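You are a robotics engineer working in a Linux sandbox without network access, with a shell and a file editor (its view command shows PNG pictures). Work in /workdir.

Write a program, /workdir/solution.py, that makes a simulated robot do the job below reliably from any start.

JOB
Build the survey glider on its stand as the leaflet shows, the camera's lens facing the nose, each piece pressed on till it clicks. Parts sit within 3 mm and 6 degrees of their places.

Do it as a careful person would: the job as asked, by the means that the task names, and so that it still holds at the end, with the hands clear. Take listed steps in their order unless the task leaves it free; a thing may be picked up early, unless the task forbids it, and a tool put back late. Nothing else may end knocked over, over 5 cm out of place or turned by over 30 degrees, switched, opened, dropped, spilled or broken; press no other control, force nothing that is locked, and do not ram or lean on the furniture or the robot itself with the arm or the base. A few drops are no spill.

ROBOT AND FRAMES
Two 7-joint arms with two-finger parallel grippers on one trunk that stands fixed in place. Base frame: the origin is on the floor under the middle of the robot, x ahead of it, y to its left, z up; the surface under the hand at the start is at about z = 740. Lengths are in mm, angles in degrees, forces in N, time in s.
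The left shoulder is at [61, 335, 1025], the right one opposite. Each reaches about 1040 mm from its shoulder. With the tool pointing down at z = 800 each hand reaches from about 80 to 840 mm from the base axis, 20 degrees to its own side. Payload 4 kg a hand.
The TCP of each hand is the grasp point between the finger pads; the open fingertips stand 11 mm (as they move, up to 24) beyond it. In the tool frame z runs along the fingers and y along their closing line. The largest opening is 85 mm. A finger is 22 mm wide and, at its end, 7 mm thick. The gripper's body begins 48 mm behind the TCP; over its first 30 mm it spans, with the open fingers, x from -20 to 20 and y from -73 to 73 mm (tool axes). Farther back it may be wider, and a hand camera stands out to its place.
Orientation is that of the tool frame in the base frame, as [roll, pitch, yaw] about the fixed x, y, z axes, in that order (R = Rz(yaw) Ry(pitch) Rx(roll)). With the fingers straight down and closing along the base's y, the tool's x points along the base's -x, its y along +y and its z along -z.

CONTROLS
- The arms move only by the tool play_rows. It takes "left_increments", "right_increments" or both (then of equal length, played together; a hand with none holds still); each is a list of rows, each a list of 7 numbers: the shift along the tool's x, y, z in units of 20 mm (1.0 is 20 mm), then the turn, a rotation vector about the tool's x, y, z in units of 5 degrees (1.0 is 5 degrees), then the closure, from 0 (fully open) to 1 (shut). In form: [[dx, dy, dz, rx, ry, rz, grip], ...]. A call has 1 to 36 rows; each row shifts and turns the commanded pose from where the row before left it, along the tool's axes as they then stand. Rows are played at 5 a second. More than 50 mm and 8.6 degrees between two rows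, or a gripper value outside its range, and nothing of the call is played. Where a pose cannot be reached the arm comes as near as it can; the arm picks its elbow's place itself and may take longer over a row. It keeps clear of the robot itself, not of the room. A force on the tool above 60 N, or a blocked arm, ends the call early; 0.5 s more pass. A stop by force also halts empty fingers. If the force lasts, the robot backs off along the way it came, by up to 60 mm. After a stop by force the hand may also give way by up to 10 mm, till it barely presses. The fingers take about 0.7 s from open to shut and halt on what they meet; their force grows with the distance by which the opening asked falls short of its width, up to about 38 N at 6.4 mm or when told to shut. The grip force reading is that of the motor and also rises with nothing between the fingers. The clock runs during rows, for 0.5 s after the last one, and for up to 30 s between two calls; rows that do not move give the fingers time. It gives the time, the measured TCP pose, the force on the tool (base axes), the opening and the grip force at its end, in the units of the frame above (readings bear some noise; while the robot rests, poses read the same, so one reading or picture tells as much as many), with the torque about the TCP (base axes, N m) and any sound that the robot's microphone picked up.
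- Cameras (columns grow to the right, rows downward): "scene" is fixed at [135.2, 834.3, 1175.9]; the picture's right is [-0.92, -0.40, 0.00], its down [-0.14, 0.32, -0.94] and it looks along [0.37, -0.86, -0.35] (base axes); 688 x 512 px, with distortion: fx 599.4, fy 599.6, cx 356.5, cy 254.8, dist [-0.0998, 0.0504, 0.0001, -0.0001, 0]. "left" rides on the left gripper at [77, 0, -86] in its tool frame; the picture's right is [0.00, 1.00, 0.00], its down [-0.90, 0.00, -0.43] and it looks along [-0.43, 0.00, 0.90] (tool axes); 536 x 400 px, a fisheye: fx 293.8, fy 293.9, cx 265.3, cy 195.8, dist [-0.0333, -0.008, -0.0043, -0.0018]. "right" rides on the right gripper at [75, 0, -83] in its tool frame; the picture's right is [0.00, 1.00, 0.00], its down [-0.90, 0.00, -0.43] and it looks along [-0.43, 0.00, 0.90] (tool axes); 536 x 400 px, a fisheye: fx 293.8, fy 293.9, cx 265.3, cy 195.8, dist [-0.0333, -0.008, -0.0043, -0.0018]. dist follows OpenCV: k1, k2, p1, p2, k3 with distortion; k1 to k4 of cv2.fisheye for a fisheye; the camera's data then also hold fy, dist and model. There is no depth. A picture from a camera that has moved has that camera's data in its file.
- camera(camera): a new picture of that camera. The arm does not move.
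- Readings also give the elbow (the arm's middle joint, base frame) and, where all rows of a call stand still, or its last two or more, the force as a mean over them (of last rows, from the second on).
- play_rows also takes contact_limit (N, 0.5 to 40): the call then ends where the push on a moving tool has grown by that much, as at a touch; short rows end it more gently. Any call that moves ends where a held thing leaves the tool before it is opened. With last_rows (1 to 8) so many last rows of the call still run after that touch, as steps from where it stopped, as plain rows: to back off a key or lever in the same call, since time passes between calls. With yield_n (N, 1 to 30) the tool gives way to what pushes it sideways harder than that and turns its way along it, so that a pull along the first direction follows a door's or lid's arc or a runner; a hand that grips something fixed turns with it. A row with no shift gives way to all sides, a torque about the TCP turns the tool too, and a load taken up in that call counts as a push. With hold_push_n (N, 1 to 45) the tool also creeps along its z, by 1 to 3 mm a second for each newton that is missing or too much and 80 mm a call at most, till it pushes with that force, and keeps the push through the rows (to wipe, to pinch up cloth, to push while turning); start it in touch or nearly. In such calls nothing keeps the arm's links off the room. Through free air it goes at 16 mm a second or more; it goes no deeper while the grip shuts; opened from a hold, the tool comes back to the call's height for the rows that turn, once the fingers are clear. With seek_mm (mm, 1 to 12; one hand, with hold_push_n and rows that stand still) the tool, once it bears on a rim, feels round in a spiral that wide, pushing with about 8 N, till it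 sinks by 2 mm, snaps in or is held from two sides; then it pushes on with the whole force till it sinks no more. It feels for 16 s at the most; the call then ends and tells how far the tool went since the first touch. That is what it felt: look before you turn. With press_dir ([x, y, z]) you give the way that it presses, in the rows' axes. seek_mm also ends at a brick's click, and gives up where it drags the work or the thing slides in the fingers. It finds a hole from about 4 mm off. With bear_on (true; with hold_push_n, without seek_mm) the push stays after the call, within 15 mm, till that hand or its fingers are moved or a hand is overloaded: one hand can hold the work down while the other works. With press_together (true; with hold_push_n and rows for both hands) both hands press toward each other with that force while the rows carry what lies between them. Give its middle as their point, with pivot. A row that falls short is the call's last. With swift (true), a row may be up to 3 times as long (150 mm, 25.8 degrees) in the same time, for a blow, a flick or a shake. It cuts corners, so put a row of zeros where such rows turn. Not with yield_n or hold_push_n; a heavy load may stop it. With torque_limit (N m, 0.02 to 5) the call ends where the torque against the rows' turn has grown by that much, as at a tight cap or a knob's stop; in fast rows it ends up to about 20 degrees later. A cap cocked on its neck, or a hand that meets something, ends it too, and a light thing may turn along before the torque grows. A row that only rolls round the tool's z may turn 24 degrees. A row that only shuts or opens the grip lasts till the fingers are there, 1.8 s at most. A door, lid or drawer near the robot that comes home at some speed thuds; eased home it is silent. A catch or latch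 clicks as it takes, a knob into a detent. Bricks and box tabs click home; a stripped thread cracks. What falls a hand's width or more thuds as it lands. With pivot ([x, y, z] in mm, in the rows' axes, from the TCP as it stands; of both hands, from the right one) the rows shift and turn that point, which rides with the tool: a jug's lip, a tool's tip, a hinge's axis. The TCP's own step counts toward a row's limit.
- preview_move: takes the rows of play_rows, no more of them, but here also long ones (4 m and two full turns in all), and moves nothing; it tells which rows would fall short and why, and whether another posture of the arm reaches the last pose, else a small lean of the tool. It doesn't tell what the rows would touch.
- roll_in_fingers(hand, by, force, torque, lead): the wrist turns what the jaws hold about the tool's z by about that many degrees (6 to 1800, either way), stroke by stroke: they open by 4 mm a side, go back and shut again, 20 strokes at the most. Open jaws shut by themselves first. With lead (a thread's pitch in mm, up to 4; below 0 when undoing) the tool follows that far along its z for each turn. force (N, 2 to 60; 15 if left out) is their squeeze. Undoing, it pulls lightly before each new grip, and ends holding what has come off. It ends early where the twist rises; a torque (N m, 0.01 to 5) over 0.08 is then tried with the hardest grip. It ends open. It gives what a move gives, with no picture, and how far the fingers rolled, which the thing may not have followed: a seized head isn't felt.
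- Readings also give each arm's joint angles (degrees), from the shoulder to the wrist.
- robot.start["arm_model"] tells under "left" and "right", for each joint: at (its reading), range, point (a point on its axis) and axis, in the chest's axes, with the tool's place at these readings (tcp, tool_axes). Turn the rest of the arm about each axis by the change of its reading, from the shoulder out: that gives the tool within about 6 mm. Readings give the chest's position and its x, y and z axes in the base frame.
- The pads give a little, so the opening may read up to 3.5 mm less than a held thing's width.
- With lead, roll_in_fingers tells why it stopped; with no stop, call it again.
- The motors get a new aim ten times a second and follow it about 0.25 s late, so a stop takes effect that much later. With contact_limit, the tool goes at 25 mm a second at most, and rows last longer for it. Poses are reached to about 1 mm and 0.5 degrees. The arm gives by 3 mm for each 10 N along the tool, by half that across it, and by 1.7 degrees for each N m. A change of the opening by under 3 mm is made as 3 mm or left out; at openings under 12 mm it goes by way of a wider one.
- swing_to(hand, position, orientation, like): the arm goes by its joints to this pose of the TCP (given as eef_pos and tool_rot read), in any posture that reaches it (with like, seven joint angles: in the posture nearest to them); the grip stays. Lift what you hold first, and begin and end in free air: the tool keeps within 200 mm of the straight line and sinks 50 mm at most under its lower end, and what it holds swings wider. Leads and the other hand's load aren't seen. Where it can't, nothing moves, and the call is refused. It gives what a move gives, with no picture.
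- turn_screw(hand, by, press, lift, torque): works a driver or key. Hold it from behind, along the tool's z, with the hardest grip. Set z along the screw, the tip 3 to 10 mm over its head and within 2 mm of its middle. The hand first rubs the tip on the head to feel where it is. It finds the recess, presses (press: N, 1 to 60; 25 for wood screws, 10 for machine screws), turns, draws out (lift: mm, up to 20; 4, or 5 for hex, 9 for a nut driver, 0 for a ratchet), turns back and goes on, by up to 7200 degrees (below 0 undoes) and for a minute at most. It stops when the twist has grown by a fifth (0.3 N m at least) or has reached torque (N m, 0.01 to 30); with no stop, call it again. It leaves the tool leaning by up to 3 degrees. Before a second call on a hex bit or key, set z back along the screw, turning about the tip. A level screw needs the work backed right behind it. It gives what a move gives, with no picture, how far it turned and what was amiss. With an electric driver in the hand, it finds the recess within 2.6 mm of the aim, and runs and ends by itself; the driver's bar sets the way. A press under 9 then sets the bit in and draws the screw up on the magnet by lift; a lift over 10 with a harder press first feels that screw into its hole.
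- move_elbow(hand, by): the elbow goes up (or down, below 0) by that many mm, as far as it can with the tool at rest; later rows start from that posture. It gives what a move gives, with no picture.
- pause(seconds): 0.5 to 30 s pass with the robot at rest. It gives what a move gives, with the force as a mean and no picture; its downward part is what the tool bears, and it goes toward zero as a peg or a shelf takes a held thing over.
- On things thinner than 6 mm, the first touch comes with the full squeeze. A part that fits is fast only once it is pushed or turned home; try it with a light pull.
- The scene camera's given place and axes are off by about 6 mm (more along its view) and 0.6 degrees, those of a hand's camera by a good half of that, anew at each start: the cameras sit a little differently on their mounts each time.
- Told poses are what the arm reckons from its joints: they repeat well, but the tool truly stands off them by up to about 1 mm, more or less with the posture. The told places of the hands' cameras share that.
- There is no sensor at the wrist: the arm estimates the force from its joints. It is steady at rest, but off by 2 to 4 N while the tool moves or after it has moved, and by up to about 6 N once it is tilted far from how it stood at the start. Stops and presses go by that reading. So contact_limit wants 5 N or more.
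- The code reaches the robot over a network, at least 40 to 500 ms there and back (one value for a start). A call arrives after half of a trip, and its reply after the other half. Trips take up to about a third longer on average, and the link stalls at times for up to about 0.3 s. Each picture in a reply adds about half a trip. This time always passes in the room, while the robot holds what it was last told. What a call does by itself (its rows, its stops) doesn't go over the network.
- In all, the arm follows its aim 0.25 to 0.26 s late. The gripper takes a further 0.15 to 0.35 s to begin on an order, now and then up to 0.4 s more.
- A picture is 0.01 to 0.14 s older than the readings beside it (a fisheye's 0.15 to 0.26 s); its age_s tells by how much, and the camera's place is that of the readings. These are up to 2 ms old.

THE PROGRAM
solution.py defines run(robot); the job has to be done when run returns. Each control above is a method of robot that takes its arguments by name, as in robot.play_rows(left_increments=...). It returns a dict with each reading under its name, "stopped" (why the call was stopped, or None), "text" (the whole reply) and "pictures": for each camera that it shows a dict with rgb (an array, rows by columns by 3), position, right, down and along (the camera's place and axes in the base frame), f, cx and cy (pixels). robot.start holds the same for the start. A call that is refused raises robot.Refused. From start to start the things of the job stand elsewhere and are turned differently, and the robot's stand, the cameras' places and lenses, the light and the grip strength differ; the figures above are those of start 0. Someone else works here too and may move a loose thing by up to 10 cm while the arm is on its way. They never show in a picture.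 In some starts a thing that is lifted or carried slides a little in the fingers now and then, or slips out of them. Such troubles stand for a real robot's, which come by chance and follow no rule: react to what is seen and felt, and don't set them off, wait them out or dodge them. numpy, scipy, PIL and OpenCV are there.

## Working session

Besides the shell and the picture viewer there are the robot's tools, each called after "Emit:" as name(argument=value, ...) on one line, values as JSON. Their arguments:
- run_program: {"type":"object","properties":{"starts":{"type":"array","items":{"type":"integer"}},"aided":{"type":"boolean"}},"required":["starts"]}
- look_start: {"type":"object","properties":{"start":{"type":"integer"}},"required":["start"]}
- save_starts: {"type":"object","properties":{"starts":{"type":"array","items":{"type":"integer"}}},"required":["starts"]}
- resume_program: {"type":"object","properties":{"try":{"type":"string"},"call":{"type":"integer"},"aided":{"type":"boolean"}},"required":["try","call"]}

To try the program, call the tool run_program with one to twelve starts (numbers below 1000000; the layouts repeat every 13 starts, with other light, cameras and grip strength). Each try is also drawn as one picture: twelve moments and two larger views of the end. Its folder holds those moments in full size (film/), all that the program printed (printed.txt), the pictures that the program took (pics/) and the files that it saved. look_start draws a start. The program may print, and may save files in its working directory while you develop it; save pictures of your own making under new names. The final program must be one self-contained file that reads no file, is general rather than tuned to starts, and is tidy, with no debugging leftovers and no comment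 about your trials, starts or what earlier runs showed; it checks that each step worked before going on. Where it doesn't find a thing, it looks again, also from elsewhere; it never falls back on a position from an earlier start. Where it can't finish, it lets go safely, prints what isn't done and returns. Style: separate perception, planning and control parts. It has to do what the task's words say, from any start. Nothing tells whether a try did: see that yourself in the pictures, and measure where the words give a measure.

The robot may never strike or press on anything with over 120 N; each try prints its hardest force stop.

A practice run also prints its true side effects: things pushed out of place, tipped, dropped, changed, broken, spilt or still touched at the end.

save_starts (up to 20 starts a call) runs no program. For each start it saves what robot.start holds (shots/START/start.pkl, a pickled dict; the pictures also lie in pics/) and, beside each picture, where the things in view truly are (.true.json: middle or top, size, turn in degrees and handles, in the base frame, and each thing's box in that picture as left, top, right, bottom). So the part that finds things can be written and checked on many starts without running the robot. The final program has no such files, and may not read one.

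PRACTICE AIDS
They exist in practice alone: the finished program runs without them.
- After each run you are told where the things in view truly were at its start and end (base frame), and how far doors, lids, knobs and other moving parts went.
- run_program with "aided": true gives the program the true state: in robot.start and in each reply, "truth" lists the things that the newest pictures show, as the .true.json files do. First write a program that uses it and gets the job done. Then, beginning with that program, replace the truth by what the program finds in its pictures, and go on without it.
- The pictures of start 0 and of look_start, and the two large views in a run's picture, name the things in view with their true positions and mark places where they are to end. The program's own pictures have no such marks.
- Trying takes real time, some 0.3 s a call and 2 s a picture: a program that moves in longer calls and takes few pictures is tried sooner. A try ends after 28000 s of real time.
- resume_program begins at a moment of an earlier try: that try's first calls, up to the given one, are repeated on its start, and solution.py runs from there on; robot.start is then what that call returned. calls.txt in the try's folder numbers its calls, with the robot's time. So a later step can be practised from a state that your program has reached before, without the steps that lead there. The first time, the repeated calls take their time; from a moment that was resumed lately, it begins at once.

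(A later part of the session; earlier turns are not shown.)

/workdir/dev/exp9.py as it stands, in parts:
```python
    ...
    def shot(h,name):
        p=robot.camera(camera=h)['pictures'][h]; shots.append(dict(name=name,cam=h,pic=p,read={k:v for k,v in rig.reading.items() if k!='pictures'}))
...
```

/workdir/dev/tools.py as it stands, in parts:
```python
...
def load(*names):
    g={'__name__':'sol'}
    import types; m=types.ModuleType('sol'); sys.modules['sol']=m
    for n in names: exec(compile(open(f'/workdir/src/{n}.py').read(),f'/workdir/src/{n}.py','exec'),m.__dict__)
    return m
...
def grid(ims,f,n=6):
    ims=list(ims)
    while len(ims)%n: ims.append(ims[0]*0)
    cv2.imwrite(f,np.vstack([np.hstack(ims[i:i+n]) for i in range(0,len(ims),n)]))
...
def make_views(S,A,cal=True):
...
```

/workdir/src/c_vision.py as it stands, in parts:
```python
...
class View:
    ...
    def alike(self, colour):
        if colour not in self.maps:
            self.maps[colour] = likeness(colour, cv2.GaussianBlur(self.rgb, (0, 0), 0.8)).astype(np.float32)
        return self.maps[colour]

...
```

```bash
cd /workdir; cat src/c_vision.py
```

```text
# ======================================================================================================
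# Perception: pictures, colours and outline fitting
# ======================================================================================================

BOARD_GREEN = np.array([81.0, 100.0, 88.7], np.float32)


def board_colour(rgb):
    """The colour of the board in a picture, or None if it shows too little of it."""
    small = cv2.resize(rgb, None, fx=0.25, fy=0.25, interpolation=cv2.INTER_AREA).reshape(-1, 3) + 4.0
    red, blue = np.log(small[:, 0] / small[:, 1]), np.log(small[:, 2] / small[:, 1])
    green = (red < -0.03) & (red > -0.55) & (blue < 0.03) & (blue > -0.45) & (small[:, 1] > 35)
    return np.median(small[green], 0) if green.mean() > 0.03 else None


def likeness(colour, rgb):
    """How much (0 to 1) balanced pixels look like one of the kit's colours."""
    a, b = np.log(rgb[..., 0] / rgb[..., 1]), np.log(rgb[..., 2] / rgb[..., 1])
    light = np.log(rgb.max(-1) / BOARD_GREEN[1])
    if colour == "blue":
        return ramp(b, 0.12, 0.3) * ramp(b - a, 0.25, 0.5)
    if colour == "red":
        return ramp(a, 0.15, 0.35) * ramp(b + 0.25 * a, -0.15, 0.0)
    if colour == "orange":
        return ramp(a, 0.3, 0.45) * ramp(-b - 0.25 * a, 0.0, 0.2)
    if colour == "yellow":
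        return ramp(-b, 0.45, 0.7) * ramp(a, 0.48, 0.36)
    if colour == "teal":
        return ramp(-a, 0.35, 0.55) * ramp(np.abs(b + 0.02), 0.27, 0.17)
    if colour == "green":
        return ramp(-a, 0.28, 0.42) * ramp(-b, 0.2, 0.32)
    if colour == "board":
        return ramp(-a, 0.04, 0.14) * ramp(-a, 0.6, 0.45) * ramp(b, 0.12, 0.02)
    if colour == "wood":
        return ramp(a, 0.0, 0.08) * ramp(a - b, 0.12, 0.25) * ramp(a, 0.5, 0.38)
    neutral = ramp(a, -0.17, -0.07) * ramp(a - b, 0.33, 0.2) * ramp(b - a, 0.4, 0.25)
    if colour == "white":
        return neutral * ramp(light, -0.3, 0.5)
    if colour == "grey":
        return np.maximum(neutral * ramp(light, 1.0, 0.6), ramp(light, -0.9, -1.3))
    return np.maximum(neutral * ramp(light, 0.5, 0.2), ramp(light, -0.9, -1.3))


def pixel_grid(size):
    return np.stack(np.meshgrid(np.arange(size[1]), np.arange(size[0])), -1).astype(float)


class View:
    """A hand camera's fisheye picture, balanced on the board's green.

    mount is the camera's pose in the tool frame; hands are the (shape, pose) of the hands that may hide things.
    """

    def __init__(self, picture, tool, mount, green, hands=()):
        self.rgb = (picture["rgb"].astype(np.float32) + 4) * (BOARD_GREEN / green).astype(np.float32)
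        self.focal = np.array([picture["f"], picture["fy"]])
        self.middle = np.array([picture["cx"], picture["cy"]])
        self.bend = np.asarray(picture["dist"], float)
        self.tool, self.mount, self.hands, self.maps = tool, mount, list(hands), {}

    @property
    def camera(self):
        return self.tool @ self.mount

    @property
    def eye(self):
        return self.camera[:3, 3]

    def seen_from(self, tool, hands):
        """The same picture, taken to be made with the hand elsewhere."""
        view = copy.copy(self)
        view.tool, view.hands = tool, hands
        return view

    def project(self, points):
        local = apply(inverse(self.camera), points)
        off = np.maximum(np.hypot(local[..., 0], local[..., 1]), 1e-9)
        theta = np.minimum(np.arctan2(off, local[..., 2]), 1.35)
        bent = theta * np.polyval([*self.bend[::-1], 1], theta ** 2)
        return local[..., :2] * (bent / off)[..., None] * self.focal + self.middle

    def ground(self, pixels, height):
        """Where the rays through pixels meet a level plane; far away for those that don't."""
        off = (pixels - self.middle) / self.focal
        theta = np.linspace(0, 1.35, 200)
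        theta = np.interp(np.linalg.norm(off, axis=-1), theta * np.polyval([*self.bend[::-1], 1], theta ** 2), theta)
        rays = np.concatenate([unit(off) * np.sin(theta)[..., None], np.cos(theta)[..., None]], -1)
        rays = rays @ self.camera[:3, :3].T
        return self.eye + rays * (height - self.eye[2]) / np.minimum(rays[..., 2:], -1e-3)

    def patch(self, solid, place):
        """The polygon that a solid covers in the picture."""
        points = apply(place, solid.skin if solid.radius > 60 else solid.corners)
        return cv2.convexHull(self.project(points).astype(np.float32))[:, 0]

    def uncovered(self, things, margin=2):
        """The mask of the pixels that show neither a hand nor one of these (shape, pose)."""
        pixels = pixel_grid(self.rgb.shape)
        mask = self.shows(pixels).astype(np.uint8)
        for shape, place in [*things, *self.hands]:
            for solid in shape.solids:
                if (apply(place, solid.centre) - self.eye) @ self.camera[:3, 2] > 15:
                    cv2.fillConvexPoly(mask, self.patch(solid, place).round().astype(np.int32), 0)
        return cv2.erode(mask, np.ones((2 * margin + 1,) * 2, np.uint8)) > 0

    def alike(self, colour):
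        if colour not in self.maps:
            self.maps[colour] = likeness(colour, cv2.GaussianBlur(self.rgb, (0, 0), 0.8)).astype(np.float32)
        return self.maps[colour]

    def shows(self, pixels, margin=4):
        height, width = self.rgb.shape[:2]
        inside = (pixels > margin).all(-1) & (pixels < [width - margin, height - margin]).all(-1)
        return inside & (np.linalg.norm(pixels - self.middle, axis=-1) < 0.53 * width - margin)

    def sample(self, pixels):
        """The colours at a 2-D array of pixels."""
        return cv2.remap(self.rgb, pixels.astype(np.float32), None, cv2.INTER_LINEAR,
                         borderMode=cv2.BORDER_REPLICATE)


@dataclass
class Body:
    """A shape being fitted. It is expected at prior, within slack (mm, then degrees) along the given axes."""
    shape: Shape
    place: np.ndarray
    slack: tuple = (20, 20, 20, 30, 30, 30)
    axes: np.ndarray = field(default_factory=lambda: np.eye(3))
    pivot: np.ndarray = None
    support: float = 0.0
    evidence: float = 0.0
    seen: float = 0.0
    traces: list = None

    def __post_init__(self):
        self.prior = self.place.copy()
        self.pivot = self.shape.centre if self.pivot is None else np.asarray(self.pivot, float)


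def outline(view, shape, place, blockers=()):
    """The visible points of a shape's outline, as a list of (solid, indices into its points)."""
    eye = apply(inverse(place), view.eye)
    found, aims, colours = [], [], []
    for solid in shape.solids:
        if solid.colour is not None:
            facing = np.einsum("ijk,ik->ij", solid.sides, eye - solid.points) > 0
            index = np.nonzero(facing[:, 0] != facing[:, 1])[0]
            index = index[view.shows(view.project(apply(place, solid.points[index])))]
            found.append((solid, index))
            aims.append(solid.points[index] + 0.5 * outward(solid, index, eye))
            colours += [solid.colour] * len(index)
    aims, colours = apply(place, np.vstack(aims)) - view.eye, np.array(colours, str)
    rays, depth = unit(aims), np.linalg.norm(aims, axis=1)
    free = np.ones(len(rays), bool)
    for other, other_place in [(shape, place), *blockers, *view.hands]:
        there = inverse(other_place)
        other_eye, other_rays = apply(there, view.eye), rays @ there[:3, :3].T
        for solid in other.solids:
            entry = solid.entry(other_eye, other_rays)
            free &= ~((entry < depth - 1) | (np.isfinite(entry) & (colours == solid.colour)))
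    splits = np.split(free, np.cumsum([len(index) for _, index in found])[:-1])
    return [(solid, index[keep]) for (solid, index), keep in zip(found, splits) if keep.any()]


def outward(solid, index, eye):
    """Unit vectors across the line of sight that point out of a solid at points of its outline."""
    normal = unit(np.cross(solid.steps[index], solid.points[index] - eye))
    return normal * np.sign((normal * solid.sides[index].sum(1)).sum(1))[:, None]


class Trace:
    """The outline of a body in one view, and the edges of the picture that go with it."""

    def __init__(self, view, body, blockers):
        self.view, self.body = view, body
        self.parts = outline(view, body.shape, body.place, blockers)
        eye = apply(inverse(body.place), view.eye)
        none = [np.zeros((0, 3))]
        self.points = np.vstack(none + [solid.points[index] for solid, index in self.parts])
        steps = np.vstack(none + [solid.steps[index] for solid, index in self.parts])
        out = np.vstack(none + [outward(solid, index, eye) for solid, index in self.parts])
        self.colours = np.array([solid.colour for solid, index in self.parts for _ in index], str)
        pixels = self.pixels()
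        along = self.pixels(steps) - pixels
        self.length = np.linalg.norm(along, axis=1)
        self.normal = unit(along[:, ::-1] * [1, -1])
        self.normal *= np.sign((self.normal * (self.pixels(out) - pixels)).sum(1))[:, None]
        self.edges, self.trust = pixels, np.zeros(len(pixels))

    def pixels(self, aside=0.0):
        return self.view.project(apply(self.body.place, self.points + aside))

    def search(self, reach):
        """Looks across the outline, up to reach pixels, for the edge where the body's colour ends."""
        if not len(self.points):
            return
        pixels, steps = self.pixels(), np.arange(-reach - 4, reach + 5)
        line = pixels[:, None] + steps[:, None] * self.normal[:, None]
        side = (self.normal[:, ::-1] * [0.7, -0.7])[:, None]
        profile = (self.view.sample(line + side) + self.view.sample(line - side)) / 2
        alike = np.zeros(profile.shape[:2])
        for colour in np.unique(self.colours):
            alike[self.colours == colour] = likeness(colour, profile[self.colours == colour])
        change = np.linalg.norm(profile[:, 2:] - profile[:, :-2], axis=2) / (profile[:, 1:-1].mean(2) + 60)
        before, here, after = change[:, 2:-4], change[:, 3:-3], change[:, 4:-2]
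        inner = np.maximum(alike[:, 1:-7], np.maximum(alike[:, 2:-6], alike[:, 3:-5]))
        outer = np.minimum(alike[:, 6:-2], alike[:, 7:-1])
        trust = (here >= before) & (here > after)
        trust = trust * ramp(here, 0.03, 0.14) * ramp(inner - outer, -0.1, 0.6) * (0.25 + 0.75 * inner)
        merit = trust * np.sqrt(here) * np.exp(-0.6 * (steps[4:-4] / reach) ** 2)
        pick = np.arange(len(line)), merit.argmax(1)
        fine = 0.5 * (after[pick] - before[pick]) / np.maximum(2 * here[pick] - before[pick] - after[pick], 1e-6)
        self.edges = pixels + (steps[4:-4][pick[1]] + np.clip(fine, -0.5, 0.5))[:, None] * self.normal
        self.trust = trust[pick]

    def misses(self):
        return ((self.edges - self.pixels()) * self.normal).sum(1)

    def slopes(self, pivot):
        """How the outline moves across itself for a shift of the body and for a turn about a point (base axes)."""
        points = apply(self.body.place, self.points)
        pixels = self.view.project(points + np.vstack([np.zeros(3), 0.1 * np.eye(3)])[:, None])
        by_shift = 10 * ((pixels[1:] - pixels[0]) * self.normal).sum(-1).T
        return np.hstack([by_shift, np.radians(np.cross(points - pivot, by_shift))])

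    def weights(self, spread):
        return self.trust * np.minimum(self.length / 3, 1.5) / ((1 + (self.misses() / spread) ** 2) * (0.3 + spread)) ** 2


def offset(place, prior, pivot=(0, 0, 0)):
    """The shift and turn that lead from a pose to another."""
    return np.r_[apply(prior, pivot) - apply(place, pivot), turn_between(place, prior)]


def fit(bodies, views, blockers=(), reaches=(10, 5, 3, 2), loose=()):
    """Moves the bodies till their outlines lie on the edges in all views, and rates each body.

    loose lists (views, slack): the common mount of these views is fitted too, within that slack about the TCP.
    """
    group = {view: len(bodies) + i for i, (members, _) in enumerate(loose) for view in members}
    mounts = [members[0].mount for members, _ in loose]
    for reach in reaches:
        traces = [(i, Trace(view, body, [*blockers, *[(b.shape, b.place) for b in bodies if b is not body]]))
                  for i, body in enumerate(bodies) for view in views]
        for spread in (0.7 * reach, 0.35 * reach):
            for _, trace in traces:
                trace.search(reach)
            for _ in range(2):
                stiffness = [np.kron(np.eye(2), b.axes) / np.square(b.slack) @ np.kron(np.eye(2), b.axes.T) for b in bodies]
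                stiffness += [np.diag(1 / np.square(slack)) for _, slack in loose]
                matrix = block_diag(*stiffness)
                pull = matrix @ np.concatenate(
                    [offset(b.place, b.prior, b.pivot) for b in bodies]
                    + [offset(np.eye(4), mount @ inverse(members[0].mount)) for mount, (members, _) in zip(mounts, loose)])
                for i, trace in traces:
                    slopes = np.zeros((len(trace.points), len(pull) // 6, 6))
                    slopes[:, i] = trace.slopes(apply(bodies[i].place, bodies[i].pivot))
                    if trace.view in group:
                        tool = trace.view.tool
                        slopes[:, group[trace.view]] = -trace.slopes(tool[:3, 3]) @ np.kron(np.eye(2), tool[:3, :3])
                    slopes = slopes.reshape(-1, len(pull))
                    weighted = slopes.T * trace.weights(spread)
                    matrix, pull = matrix + weighted @ slopes, pull + weighted @ trace.misses()
                steps = np.linalg.solve(matrix, pull).reshape(-1, 6)
                for body, step in zip(bodies, steps):
                    body.place = shift(step[:3]) @ turn(step[3:], apply(body.place, body.pivot)) @ body.place
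                for view, i in group.items():
                    view.mount = shift(steps[i, :3]) @ turn(steps[i, 3:]) @ view.mount
    for i, body in enumerate(bodies):
        rate(body, [trace for j, trace in traces if j == i])


def rate(body, traces):
    """Sets how many pixels of a body's outline are in view, the share of them that lies on edges, and the
    evidence for the body: what lies on edges less what doesn't, with the small second colours counted extra."""
    length = np.concatenate([trace.length for trace in traces])
    colours = np.concatenate([trace.colours for trace in traces])
    agree = np.concatenate([trace.trust * np.exp(-0.5 * (trace.misses() / 1.1) ** 2) for trace in traces])
    body.traces, body.seen = traces, float(length.sum())
    body.support = float(length @ agree / max(body.seen, 1.0))
    body.evidence = float(length * np.where(colours == body.shape.solids[0].colour, 1, 2) @ (agree - 0.35))
```

```bash
cd /workdir; cat src/c2_search.py src/d_arms.py src/f_control.py
```

```text
# ======================================================================================================
# Perception: finding things
# ======================================================================================================

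def calibrate_on_pads(views):
    """Shifts the common mount of one open hand's views till the finger pads stand where the pictures show them."""
    rest = Shape([solid for i, solid in enumerate(fingers(85).solids) if i not in (0, 5)])
    pads = Body(PADS, np.eye(4), (6, 6, 6, 0.01, 0.01, 0.01))
    fit([pads], [view.seen_from(np.eye(4), [(rest, np.eye(4))]) for view in views], reaches=(20, 12, 6, 3, 2))
    for view in views:
        view.mount = shift(-pads.place[:3, 3]) @ view.mount


def calibrate_on_board(board, view_sets):
    """Turns each hand's mount about the pads till all views agree on the board. Gives the board's pose."""
    body = Body(Shape(BOARD.solids + RACK.solids), board, (5, 5, 0.1, 0.01, 0.01, 2))
    fit([body], sum(view_sets, []), reaches=(6, 4, 3),
        loose=[(views, (0.01, 0.01, 0.01, 0.1, 0.1, 0.1)) for views in view_sets])
    return body.place


def find_board(views):
    """The pose of the board, with x pointing away from the robot, or None."""
    cell, corner = 5.0, np.array([0.0, -900.0])
    votes = np.zeros((360, 240), np.uint8)
    for view in views:
        points = view.ground(pixel_grid(view.rgb.shape)[(view.alike("board") > 0.7) & view.uncovered([])], BOARD_TOP)
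        cells = ((points[np.linalg.norm(points - view.eye, axis=1) < 650, :2] - corner) / cell).astype(int)
        cells = cells[((cells >= 0) & (cells < votes.shape[::-1])).all(1)]
        votes[cells[:, 1], cells[:, 0]] = 1
    votes = cv2.morphologyEx(votes, cv2.MORPH_OPEN, np.ones((5, 5), np.uint8))
    patches = cv2.findContours(cv2.dilate(votes, np.ones((5, 5), np.uint8)), cv2.RETR_EXTERNAL,
                               cv2.CHAIN_APPROX_NONE)[0]
    if not patches:
        return None
    middle, size, yaw = cv2.minAreaRect(max(patches, key=cv2.contourArea))
    yaw = (yaw + 90 * (size[0] > size[1]) + 90) % 180 - 90
    place = shift((*(np.add(middle, 0.5) * cell + corner), BOARD_TOP)) @ turn(Z * yaw)
    board = Body(Shape(BOARD.solids + RACK.solids), place, (30, 30, 0.01, 0.01, 0.01, 10))
    fit([board], views, reaches=(20, 10, 5, 3))
    return board.place if board.support > 0.2 else None


def find_leaflet(views, board):
    """The pose of the leaflet, which leans on its easel behind the board."""
    across, up = np.meshgrid(np.linspace(-1.15, 1.15, 17), np.linspace(-0.15, 1.15, 11))
    points = np.stack([148 * up, 210 * across, 8 + 257 * up], -1).reshape(-1, 3)
    sign = np.where((np.abs(across) < 1) & (up > 0) & (up < 1), 1.0, -1.0).ravel()
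    places = [board @ shift((x, y, TABLE_TOP - BOARD_TOP)) @ turn(Z * yaw) for x in range(130, 280, 15)
              for y in range(-210, 211, 20) for yaw in range(-20, 21, 5)]
    points, scores = np.array([apply(place, points) for place in places]), 0.0
    for view in views:
        paper = (cv2.blur(view.alike("white"), (7, 7)) - 0.35) * view.uncovered([])
        seen = cv2.remap(paper, view.project(points).astype(np.float32), None, cv2.INTER_NEAREST)
        scores = scores + seen @ sign
    leaflet = Body(LEAFLET, places[np.argmax(scores)], (15, 15, 0.01, 0.01, 0.01, 5))
    fit([leaflet], views, reaches=(12, 6, 3))
    return leaflet.place


def over_board(points, board, margin=0.0):
    return (np.abs(apply(inverse(board), points)[..., :2]) < np.add((150, 390), margin)).all(-1)


def ground_level(points, board, margin=0.0):
    return np.where(over_board(points, board, margin), BOARD_TOP, TABLE_TOP)


def filled(view, colour):
    """The likeness of a view's pixels to a colour, with the beam's holes and rings filled in."""
    size = 15 if colour == "red" else 3
    return cv2.morphologyEx(view.alike(colour), cv2.MORPH_CLOSE, cv2.getStructuringElement(cv2.MORPH_ELLIPSE, (size,) * 2))


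def patches(view, colour, free, board):
    """The pixels of each patch of a colour on or near the board."""
    mask = ((filled(view, colour) > 0.5) & free).astype(np.uint8)
    count, labels, stats, _ = cv2.connectedComponentsWithStats(mask)
    for label in np.nonzero(stats[1:, cv2.CC_STAT_AREA] >= 40)[0] + 1:
        pixels = np.argwhere(labels == label)[:, ::-1]
        points = view.ground(pixels, BOARD_TOP + 8)
        keep = over_board(points, board, 150) & (np.linalg.norm(points - view.eye, axis=1) < 1.6 * (view.eye[2] - BOARD_TOP))
        if keep.sum() >= 40:
            yield pixels[keep]


def stencils(view, shape, place, zoom):
    """Pictures of a shape, one for each of its colours: +1 on it, -1 just around it. Also their corner's pixel."""
    solids = sorted(shape.solids, key=lambda solid: -np.linalg.norm(apply(place, solid.centre) - view.eye))
    polygons = [view.patch(solid, place) * zoom for solid in solids]
    corner = np.floor(np.vstack(polygons).min(0)) - 3
    size = (np.ceil(np.vstack(polygons).max(0)) + 4 - corner).astype(int)
    covered = np.zeros(size[::-1], np.uint8)
    for polygon in polygons:
        cv2.fillConvexPoly(covered, ((polygon - corner) * 8).round().astype(np.int32), 1, shift=3)
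    rim = cv2.dilate(covered, np.ones((5, 5), np.uint8)) - covered
    return (covered - 0.7 * rim).astype(np.float32), corner


def guesses(view, kind, pixels, free, board):
    """Resting poses in which a kind of piece would cover a patch, best first."""
    spot = view.ground(pixels.mean(0), BOARD_TOP + 8)
    size = kind.shape.radius * view.focal[0] / np.linalg.norm(spot - view.eye)
    if not 0.08 * size ** 2 < len(pixels) < 14 * size ** 2:
        return []
    zoom = min(1.0, 30 / size)
    low, high = (pixels.min(0) - 2 * size - 12) * zoom, (pixels.max(0) + 2 * size + 12) * zoom
    picture = cv2.warpAffine(cv2.GaussianBlur((filled(view, kind.colour) - 0.5) * free, (0, 0), 0.4 / zoom),
                             np.array([[zoom, 0, -low[0]], [0, zoom, -low[1]]]), tuple(np.ceil(high - low).astype(int)))
    found = []
    for rank, up in enumerate(kind.ups):
        rest = shift((*spot[:2], ground_level(spot, board)))
        tried = []
        for yaw in np.linspace(0, 360, 4 * int(np.clip(kind.shape.radius / 5, 6, 18)), endpoint=False):
            place = rest @ turn(Z * yaw) @ kind.resting(up)
            stencil, corner = stencils(view, kind.shape, place, zoom)
            if (np.array(stencil.shape) <= picture.shape).all():
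                _, score, _, at = cv2.minMaxLoc(cv2.matchTemplate(picture, stencil, cv2.TM_CCORR))
                middle = apply(place, kind.shape.centre)
                moved = view.ground(view.project(middle) + (at + low - corner) / zoom, middle[2])
                tried.append((2 * score / np.abs(stencil).sum(), yaw, shift(moved - middle) @ place))
        kept = []
        for score, yaw, place in sorted(tried, key=lambda entry: -entry[0]):
            if score > 0.3 and len(kept) < (4 if rank == 0 else 2) and not any(similar(kind, place, p) for _, p in kept):
                kept.append((score - 0.03 * (rank > 0), place))
        found += kept
    found.sort(key=lambda entry: -entry[0])
    return [place for score, place in found if score > found[0][0] - 0.15]


def similar(kind, a, b):
    """Whether two poses of a piece differ so little that a fit would lead from one to the other."""
    return any(distance < 10 and twist < 35
               for distance, twist in (apart(a @ twin, b, kind.shape.centre) for twin in kind.twins))


def best_views(views, shape, place, count=4):
    """Those of the views that show a placed shape, nearest first."""
    middle = apply(place, shape.centre)
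    showing = [view for view in views if view.shows(view.project(middle), 12)]
    return sorted(showing, key=lambda view: np.linalg.norm(middle - view.eye))[:count]


def refine(kind, place, views, blockers, slack=(15, 15, 4, 5, 5, 20)):
    body = Body(kind.shape, place, slack)
    views = best_views(views, kind.shape, place)
    if views:
        fit([body], views, blockers, reaches=(8, 4, 3, 2))
    return body


def discover(kinds, views, known, board):
    """Finds pieces of some kinds of one colour beside the known (shape, pose). Gives (kind, body), surest first."""
    colour, found, failed, sightings = kinds[0].colour, [], [], []
    confusing = [(shape, place) for shape, place in known if shape in (LEAFLET, STAND.shape) or shape is not RACK
                 and (colour == "dark" or any(solid.colour == colour for solid in shape.solids))]
    for view in views:
        free, whole = view.uncovered(confusing), view.uncovered([], 5)
        for pixels in patches(view, colour, free, board):
            distance = np.linalg.norm(view.ground(pixels.mean(0), BOARD_TOP) - view.eye)
            sightings.append((distance + 300 * (not whole[pixels[:, 1], pixels[:, 0]].all()), view, pixels, free))
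    for _, view, pixels, free in sorted(sightings, key=lambda sighting: sighting[0]):
        for _ in range(3):
            taken = [(kind.shape, body.place) for kind, body in found]
            free = free & view.uncovered(taken)
            pixels = pixels[free[pixels[:, 1], pixels[:, 0]]]
            spot = view.ground(pixels.mean(0), BOARD_TOP + 8) if len(pixels) >= 40 else None
            if spot is None or sum(np.linalg.norm(spot - other_spot) < 15 for other_spot in failed) >= 2:
                break
            tried = [(kind, refine(kind, place, views, known + taken))
                     for kind in kinds for place in guesses(view, kind, pixels, free, board)]
            tried = [(kind, body) for kind, body in tried if body.support > 0.4]
            if not tried:
                failed.append(spot)
                break
            found.append(max(tried, key=lambda entry: entry[1].evidence))
    return sorted(found, key=lambda entry: -entry[1].evidence)

# ======================================================================================================
# Planning: reach and paths
# ======================================================================================================

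SIDE = {"left": 1, "right": -1}
SHOULDER = np.array([61.0, 335.0, 1025.0])
UPPER_ARM, FOREARM, WRIST_TO_TCP = 420.8, 314.3, 309.5
SWIVELS = np.array([5.0, 15, 25, 35, 45, 60])


def other(hand):
    return "left" if hand == "right" else "right"


def signed_angles(a, b, axis):
    return np.degrees(np.arctan2((np.cross(a, b) * axis).sum(-1), (a * b).sum(-1)))


@dataclass
class Posture:
    """A way for an arm to hold a pose. The strain is 0 in comfort and over 1 out of reach."""
    joints: np.ndarray
    elbow: np.ndarray
    wrist: np.ndarray
    strain: float


def posture(hand, tool):
    """The easiest posture with the elbow up and a little out. The right arm mirrors the left one."""
    mirror = np.diag([1, SIDE[hand], 1, 1])
    tool = mirror @ tool @ mirror
    wrist = tool[:3, 3] - WRIST_TO_TCP * tool[:3, 2]
    span, line = np.linalg.norm(wrist - SHOULDER), unit(wrist - SHOULDER)
    along = np.clip((UPPER_ARM ** 2 - FOREARM ** 2 + span ** 2) / (2 * span), 0, UPPER_ARM - 0.1)
    up = unit(Z - line * line[2])
    around = np.outer(np.cos(np.radians(SWIVELS)), up) + np.outer(np.sin(np.radians(SWIVELS)), np.cross(up, line))
    elbows = SHOULDER + along * line + np.sqrt(UPPER_ARM ** 2 - along ** 2) * around
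    upper, fore, point = unit(elbows - SHOULDER), unit(wrist - elbows), tool[:3, 2]
    lift, bend, nod = unit(np.cross(Z, upper)), unit(np.cross(upper, fore)), unit(np.cross(fore, point))
    joints = np.column_stack([signed_angles(lift, Y, Z), signed_angles(Z, upper, lift),
                              signed_angles(lift, bend, upper), signed_angles(upper, fore, bend),
                              signed_angles(bend, nod, fore), signed_angles(fore, point, nod),
                              signed_angles(nod, -tool[:3, 1], point)])
    rise = np.degrees(np.arcsin(line[2]) + np.arccos(along / UPPER_ARM))
    strains = [(np.abs(joints[:, 4]) - 70) / 60, (joints[:, 5] - 95) / 18, (30 - joints[:, 5]) / 20,
               (np.abs(joints[:, 6]) - 120) / 42, (np.abs(SWIVELS - 25) - 10) / 40]
    common = max(0, (span - 690) / 41, (330 - span) / 65, (rise - 78) / 20)
    strains = np.maximum(np.max(strains, 0), common)
    best = np.argmin(strains + np.abs(SWIVELS - 25) / 1000)
    return Posture(joints[best], apply(mirror, elbows[best]), apply(mirror, wrist), float(strains[best]))


def home(hand):
    """Where a hand waits, high up on its own side."""
    return frame(SIDE[hand] * X * -1, -Z, (480, 370 * SIDE[hand], 1060))


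def between(start, goal, step, step_angle, long_way=False):
    """Poses from start to goal: the fingers swing the short way, and the hand rolls about them either way."""
    axis = np.cross(start[:3, 2], goal[:3, 2])
    swing = unit(axis) * angle(start[:3, 2], goal[:3, 2])
    roll = signed_angles((turn(swing) @ start)[:3, 0], goal[:3, 0], goal[:3, 2])
    roll -= 360 * np.sign(roll) * long_way
    way = goal[:3, 3] - start[:3, 3]
    count = int(np.ceil(max(np.linalg.norm(way) / step, np.hypot(roll, np.linalg.norm(swing)) / step_angle, 1)))
    return [pose((turn(swing * s) @ start @ turn(Z * roll * s))[:3, :3], start[:3, 3] + way * s)
            for s in np.arange(count + 1) / count]

# ======================================================================================================
# Control
# ======================================================================================================

class Mishap(Exception):
    """A step did not go as planned."""


class Rig:
    """Moves the two arms and keeps their latest readings."""

    def __init__(self, robot):
        self.robot, self.reading = robot, robot.start
        self.aim = {hand: self.tool(hand) for hand in SIDE}
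        self.closure = dict.fromkeys(SIDE, 0.0)

    def tool(self, hand):
        rotation = Rotation.from_euler("xyz", self.reading[f"{hand}_tool_rot"], degrees=True)
        return pose(rotation.as_matrix(), self.reading[f"{hand}_eef_pos"])

    def opening(self, hand):
        return float(self.reading[f"{hand}_grip_width"])

    def joints(self, hand):
        return np.array(self.reading[f"{hand}_joint angles"])

    def rows(self, hand, poses):
        steps = [inverse(a) @ b for a, b in zip(poses, poses[1:])]
        return [[*map(float, step[:3, 3] / 20), *map(float, turn_between(np.eye(4), step) / 5), self.closure[hand]]
                for step in steps]

    def still(self, hand, count):
        return [[0.0] * 6 + [self.closure[hand]] for _ in range(count)]

    def play(self, hand, rows, **options):
        """Plays rows, and tells whether all of them ran."""
        for first in range(0, len(rows), 36):
            self.reading = self.robot.play_rows(**{f"{hand}_increments": rows[first:first + 36]}, **options)
            if self.reading["stopped"] or "out of reach" in self.reading["text"]:
                self.aim[hand] = self.tool(hand)
                return False
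        return True

    def move(self, hand, goal, step=40.0, long_way=False, **options):
        """Goes straight to a pose, and tells whether it got there."""
        poses = between(self.aim[hand], goal, step, min(8.0, step / 3), long_way)
        ran = self.play(hand, self.rows(hand, poses) + self.still(hand, 2), **options)
        tool = self.tool(hand)
        distance, twist = apart(tool, goal)
        arrived = ran and distance < 4 and twist < 3
        self.aim[hand] = between(goal, tool, distance / 1.9 + 1e-6, 90)[1] if arrived else tool
        return arrived

    def swing(self, hand, goal):
        """Goes by the joints to a pose in free air, in the easiest posture."""
        orientation = Rotation.from_matrix(goal[:3, :3]).as_euler("xyz", degrees=True)
        self.reading = self.robot.swing_to(hand=hand, position=goal[:3, 3].tolist(), orientation=orientation.tolist(),
                                           like=posture(hand, goal).joints.tolist())
        self.aim[hand] = self.tool(hand)
```

```bash
cd /workdir; cat dev/tools.py dev/det1.py dev/cal3.py dev/exp9.py dev/lay.py; ls runs runs/010_start1
```

```text
import sys,pickle,json,os,time
sys.path[:0]=['/workdir/src','/workdir/dev']
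import numpy as np, cv2
def load(*names):
    g={'__name__':'sol'}
    import types; m=types.ModuleType('sol'); sys.modules['sol']=m
    for n in names: exec(compile(open(f'/workdir/src/{n}.py').read(),f'/workdir/src/{n}.py','exec'),m.__dict__)
    return m
def told(p):
    M=np.array([p['right'],p['down'],p['along']],float); u,_,v=np.linalg.svd(M); T=np.eye(4); T[:3,:3]=(u@v).T; T[:3,3]=p['position']; return T
def draw(traces,px=330,pad=12,gamma=.75):
    traces=[t for t in traces if len(t.points)]
    if not traces: return np.zeros((px,px,3),np.uint8)
    v=traces[0].view; U=np.vstack([t.pixels() for t in traces]); c=(U.min(0)+U.max(0))/2; half=(U.max(0)-U.min(0)).max()/2+pad; s=px/2/half
    M=np.array([[s,0,px/2-s*c[0]],[0,s,px/2-s*c[1]]])
    im=cv2.warpAffine(v.rgb,M,(px,px),flags=cv2.INTER_CUBIC); im=(255*np.clip(im/260,0,1)**gamma).astype(np.uint8)[:,:,::-1].copy()
    for t in traces:
        for u,e,w in zip(t.pixels(),t.edges,t.trust):
            q=u*s+M[:,2]; cv2.circle(im,(int(q[0]*8),int(q[1]*8)),7,(255,0,255),-1,cv2.LINE_AA,3)
            if w>.2: q=e*s+M[:,2]; cv2.circle(im,(int(q[0]*8),int(q[1]*8)),5,(0,255,255),-1,cv2.LINE_AA,3)
    return im
def grid(ims,f,n=6):
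    ims=list(ims)
    while len(ims)%n: ims.append(ims[0]*0)
    cv2.imwrite(f,np.vstack([np.hstack(ims[i:i+n]) for i in range(0,len(ims),n)]))
def label(im,t): cv2.putText(im,t,(4,14),0,.45,(0,0,0),3); cv2.putText(im,t,(4,14),0,.45,(255,255,255),1); return im
from scipy.spatial.transform import Rotation as _R
def toolpose(r,h):
    T=np.eye(4); T[:3,:3]=_R.from_euler('xyz',r[h+'_tool_rot'],degrees=True).as_matrix(); T[:3,3]=r[h+'_eef_pos']; return T
NAMES={'glider stand':'stand','fuselage beam':'beam','long jumbo pin':'long pin','short jumbo pin':'short pin','tail fin':'fin'}
def truth(start):
    s=start if os.path.exists(f'shots/{start}') else start%13; th={}
    for c in ['scene','left','right']:
        for t in json.load(open(f'shots/{s}/pics/000_{c}.true.json'))['things']:
            if 'centre' in t: th[(t['name'],tuple(t['centre']))]={**t,'name':NAMES.get(t['name'],t['name'])}
    return list(th.values())
def make_views(S,A,cal=True):
    out=[]
    for h in('left','right'):
        B=[s for s in A if s['cam']==h]
        if not B: continue
        for s in B: s['green']=S.board_colour(s['pic']['rgb'])
        g=np.median([s['green'] for s in B if s['green'] is not None],0)
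        C=[S.inverse(toolpose(s['read'],h))@told(s['pic']) for s in B]; mount=np.median(C,0); u,_,v=np.linalg.svd(mount[:3,:3]); mount[:3,:3]=u@v
        vs=[]
        for s in B:
            hands=[((S.fingers if k==h else S.gripper)(int(round(min(85,s['read'][k+'_grip_width'])))),toolpose(s['read'],k)) for k in('left','right')]
            v=S.View(s['pic'],told(s['pic'])@S.inverse(mount),mount,g if s['green'] is None else s['green'],hands); v.shot=s; vs.append(v)
        o=[v for v in vs if v.shot['read'][h+'_grip_width']>84][:8]
        if o: S.calibrate_on_pads(o)
        for v in vs: v.mount=o[0].mount if o else mount
        out+=vs
    return out
from tools import *
S=load('a_geometry','b_models','c_vision','c2_search'); from sol import *
import glob
for st in map(int,sys.argv[1:]):
    A=pickle.load(open(sorted(glob.glob(f'runs/*_start{st}/shots.pkl'))[-1],'rb')); views=make_views(S,A); T=truth(st); t0=time.time()
    board=find_board(views); leaf=find_leaflet(views,board)
    yaw=lambda P:round(np.degrees(np.arctan2(P[1,0],P[0,0])),1)
    print(st,'board',board[:3,3].round(1),yaw(board),'leaf',leaf[:3,3].round(),yaw(leaf),[(t['centre'],t['yaw']) for t in T if 'glider' in t['name']],round(time.time()-t0,1))
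    known=[(RACK,board),(LEAFLET,leaf)]; ims=[]; res=[]
    for col,group in itertools.groupby(KINDS,key=lambda k:k.colour):
        group=list(group); t0=time.time(); f=discover(group,views,known,board); left={k:k.count for k in group}; line=''
        for k,b in f:
            c=apply(b.place,k.shape.centre); e=min((c-t['centre'] for t in T if t['name']==k.name),key=np.linalg.norm)
            line+=f" | {k.name[:6]}{'' if left[k]>0 else ' EXTRA'} {e.round(1)} {b.support:.2f} {b.evidence:.0f}"
            if left[k]>0: known.append((k.shape,b.place)); res.append((k.name,b.place))
            left[k]-=1
            v=best_views(views,k.shape,b.place,1)[0]; tr=Trace(v,b,[]); tr.search(3); ims.append(label(draw([tr],200),k.name))
        print('  ',round(time.time()-t0,1),line,[k.name for k in left if left[k]>0] or '')
    grid(ims,f'v/det{st}.png',8); pickle.dump((board,leaf,res),open(f'v/det{st}.pkl','wb'))
from tools import *
S=load('a_geometry','b_models','c_vision','c2_search'); from sol import *
import glob
ims=[]
for st in range(1,7):
    A=pickle.load(open(glob.glob(f'runs/010_start{st}/shots.pkl')[-1],'rb')); views=make_views(S,A); T=truth(st)
    board=find_board(views); sets=[[v for v in views if v.shot['cam']==h] for h in('left','right')]
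    def errs():
        out=[]
        for vs,names in zip(sets,(['wing clamp','camera pod'],['tailplane','red-tipped wing'])):
            for n in names:
                t=[t for t in T if t['name']==n][0]; k=[k for k in KINDS if k.name==n][0]; c=np.array(t['centre']); B=[]
                for yaw in range(0,360,90):
                    p=turn(Z*(yaw+t['yaw']))@k.resting(Z); p=shift(c-apply(p,k.shape.centre))@p; B.append(refine(k,p,vs,[]))
                b=max(B,key=lambda b:b.evidence); out.append(apply(b.place,k.shape.centre)-c)
        return np.round(out,1).tolist()
    print(st,errs()); m=[vs[0].mount for vs in sets]
    b=calibrate_on_board(board,sets); print(' ',errs(),b[:2,3].round(1),[turn_between(a,vs[0].mount).round(2) for a,vs in zip(m,sets)])
    body=Body(Shape(BOARD.solids+RACK.solids),b,(.01,)*6); fit([body],views,reaches=(4,))
    P=np.vstack([t.points for t in body.traces]); mm=np.concatenate([t.misses()*np.linalg.norm(apply(b,t.points)-t.view.eye,axis=1)/294 for t in body.traces]); w=np.concatenate([t.trust for t in body.traces]); col=np.concatenate([t.colours for t in body.traces])
    print('   ',[round(np.median(mm[k&(w>.5)]),2) for k in((P[:,0]<-145.9),(P[:,0]>145.9),(P[:,1]<-385.9),(P[:,1]>385.9),(col=='wood')&(P[:,0]<-126.9),(col=='wood')&(P[:,0]>-97.1),(col=='wood')&(P[:,1]<-314.9),(col=='wood')&(P[:,1]>-115.1))],round(body.support,2))
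import pickle
def run(robot):
    rig=Rig(robot); shots=[]
    def shot(h,name):
        p=robot.camera(camera=h)['pictures'][h]; shots.append(dict(name=name,cam=h,pic=p,read={k:v for k,v in rig.reading.items() if k!='pictures'}))
    for h in SIDE: shots.append(dict(name='start',cam=h,pic=robot.start['pictures'][h],read={k:v for k,v in rig.reading.items() if k!='pictures'}))
    log=open('log.txt','w')
    def st(h,tag,goal): print(h[0],tag,rig.reading['t'],np.round(rig.joints(h)),np.round(posture(h,rig.tool(h)).joints),np.round(apart(goal,rig.tool(h)),1),rig.reading['stopped'],file=log)
    for h in SIDE:
        t=rig.tool(h); g=shift((0,0,1070-t[2,3]))@t; rig.move(h,g); st(h,'up',g)
    for h in ('right','left'):
        try: rig.swing(h,home(h))
        except robot.Refused as e: print('refused',e)
        st(h,'swing',home(h))
    for h in SIDE:
        for x,y in ((540,440),(450,310),(560,180),(440,50)):
            g=pose(home(h)[:3,:3],(x,y*SIDE[h],1040)); rig.move(h,g); st(h,'st',g); shot(h,'survey')
        rig.move(h,home(h)); st(h,'home',home(h))
    pickle.dump(shots,open('shots.pkl','wb')); log.close()
import json,glob,sys
for s in map(int,sys.argv[1:]):
    print('---',s)
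    th={}
    for c in ['scene','left','right']:
        d=json.load(open(f'shots/{s}/pics/000_{c}.true.json'))
        for t in d['things']:
            th[(t['name'],tuple(t.get('centre',t.get('top',[]))))]=t
    for k,t in th.items(): print('  ',*[v for k,v in t.items() if k not in('box','size')])
runs:
002_start0
003_start0
004_start0
005_start0
006_start18
007_start13
008_start15
008_start20
010_start1
010_start2
010_start3
010_start4
010_start5
010_start6

runs/010_start1:
calls.txt
film
film.png
log.txt
pics
printed.txt
shots.pkl
solution.py
```

View /workdir/runs/010_start4/film.png

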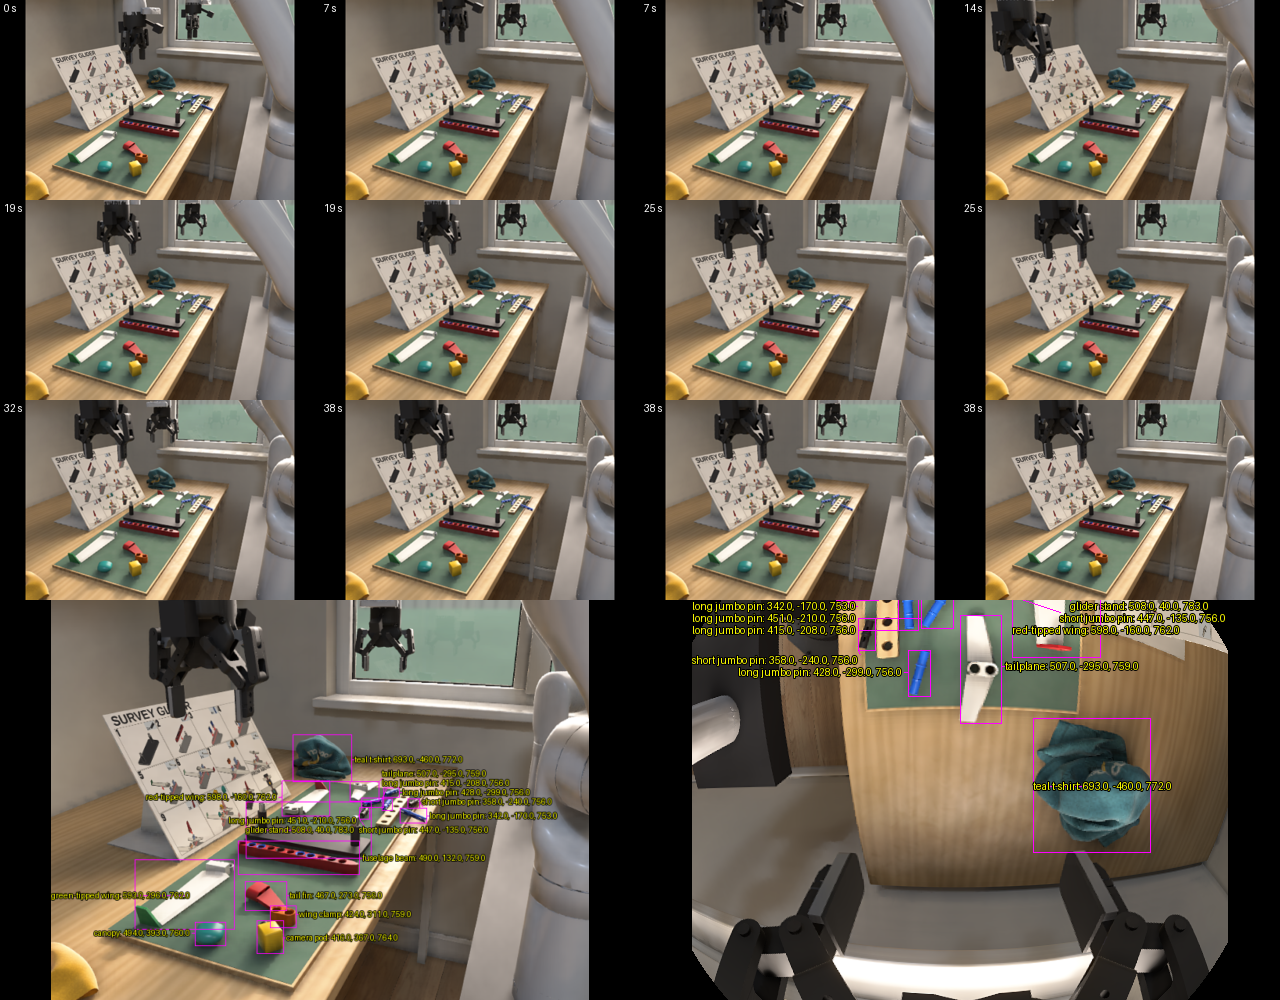

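```bash
cd /workdir; export OMP_NUM_THREADS=1; cat > dev/fb.py <<'E'
from tools import *
S=load('a_geometry','b_models','c_vision','c2_search'); from sol import *
import glob
st=int(sys.argv[1])
A=pickle.load(open(glob.glob(f'runs/010_start{st}/shots.pkl')[-1],'rb')); views=make_views(S,A)
ims=[]
for v in views:
    print(v.shot['cam'],v.shot['green'])
    ims.append(cv2.resize(v.shot['pic']['rgb'][:,:,::-1],None,fx=.6,fy=.6)); ims.append(cv2.resize(np.dstack([(v.alike('board')*255).astype(np.uint8)]*3),None,fx=.6,fy=.6))
grid(ims,'v/fb.png',4)
E
python3 dev/fb.py 4
```

```text
left [133. 157. 129.]
left [119. 141. 117.]
left [118. 140. 115.]
left [113. 132. 109.]
left [124. 146. 120.]
right [105.5 124.  103. ]
right [ 87.  105.   88.5]
right [100. 120. 101.]
right [119. 141. 116.]
right [126. 149. 122.]
```

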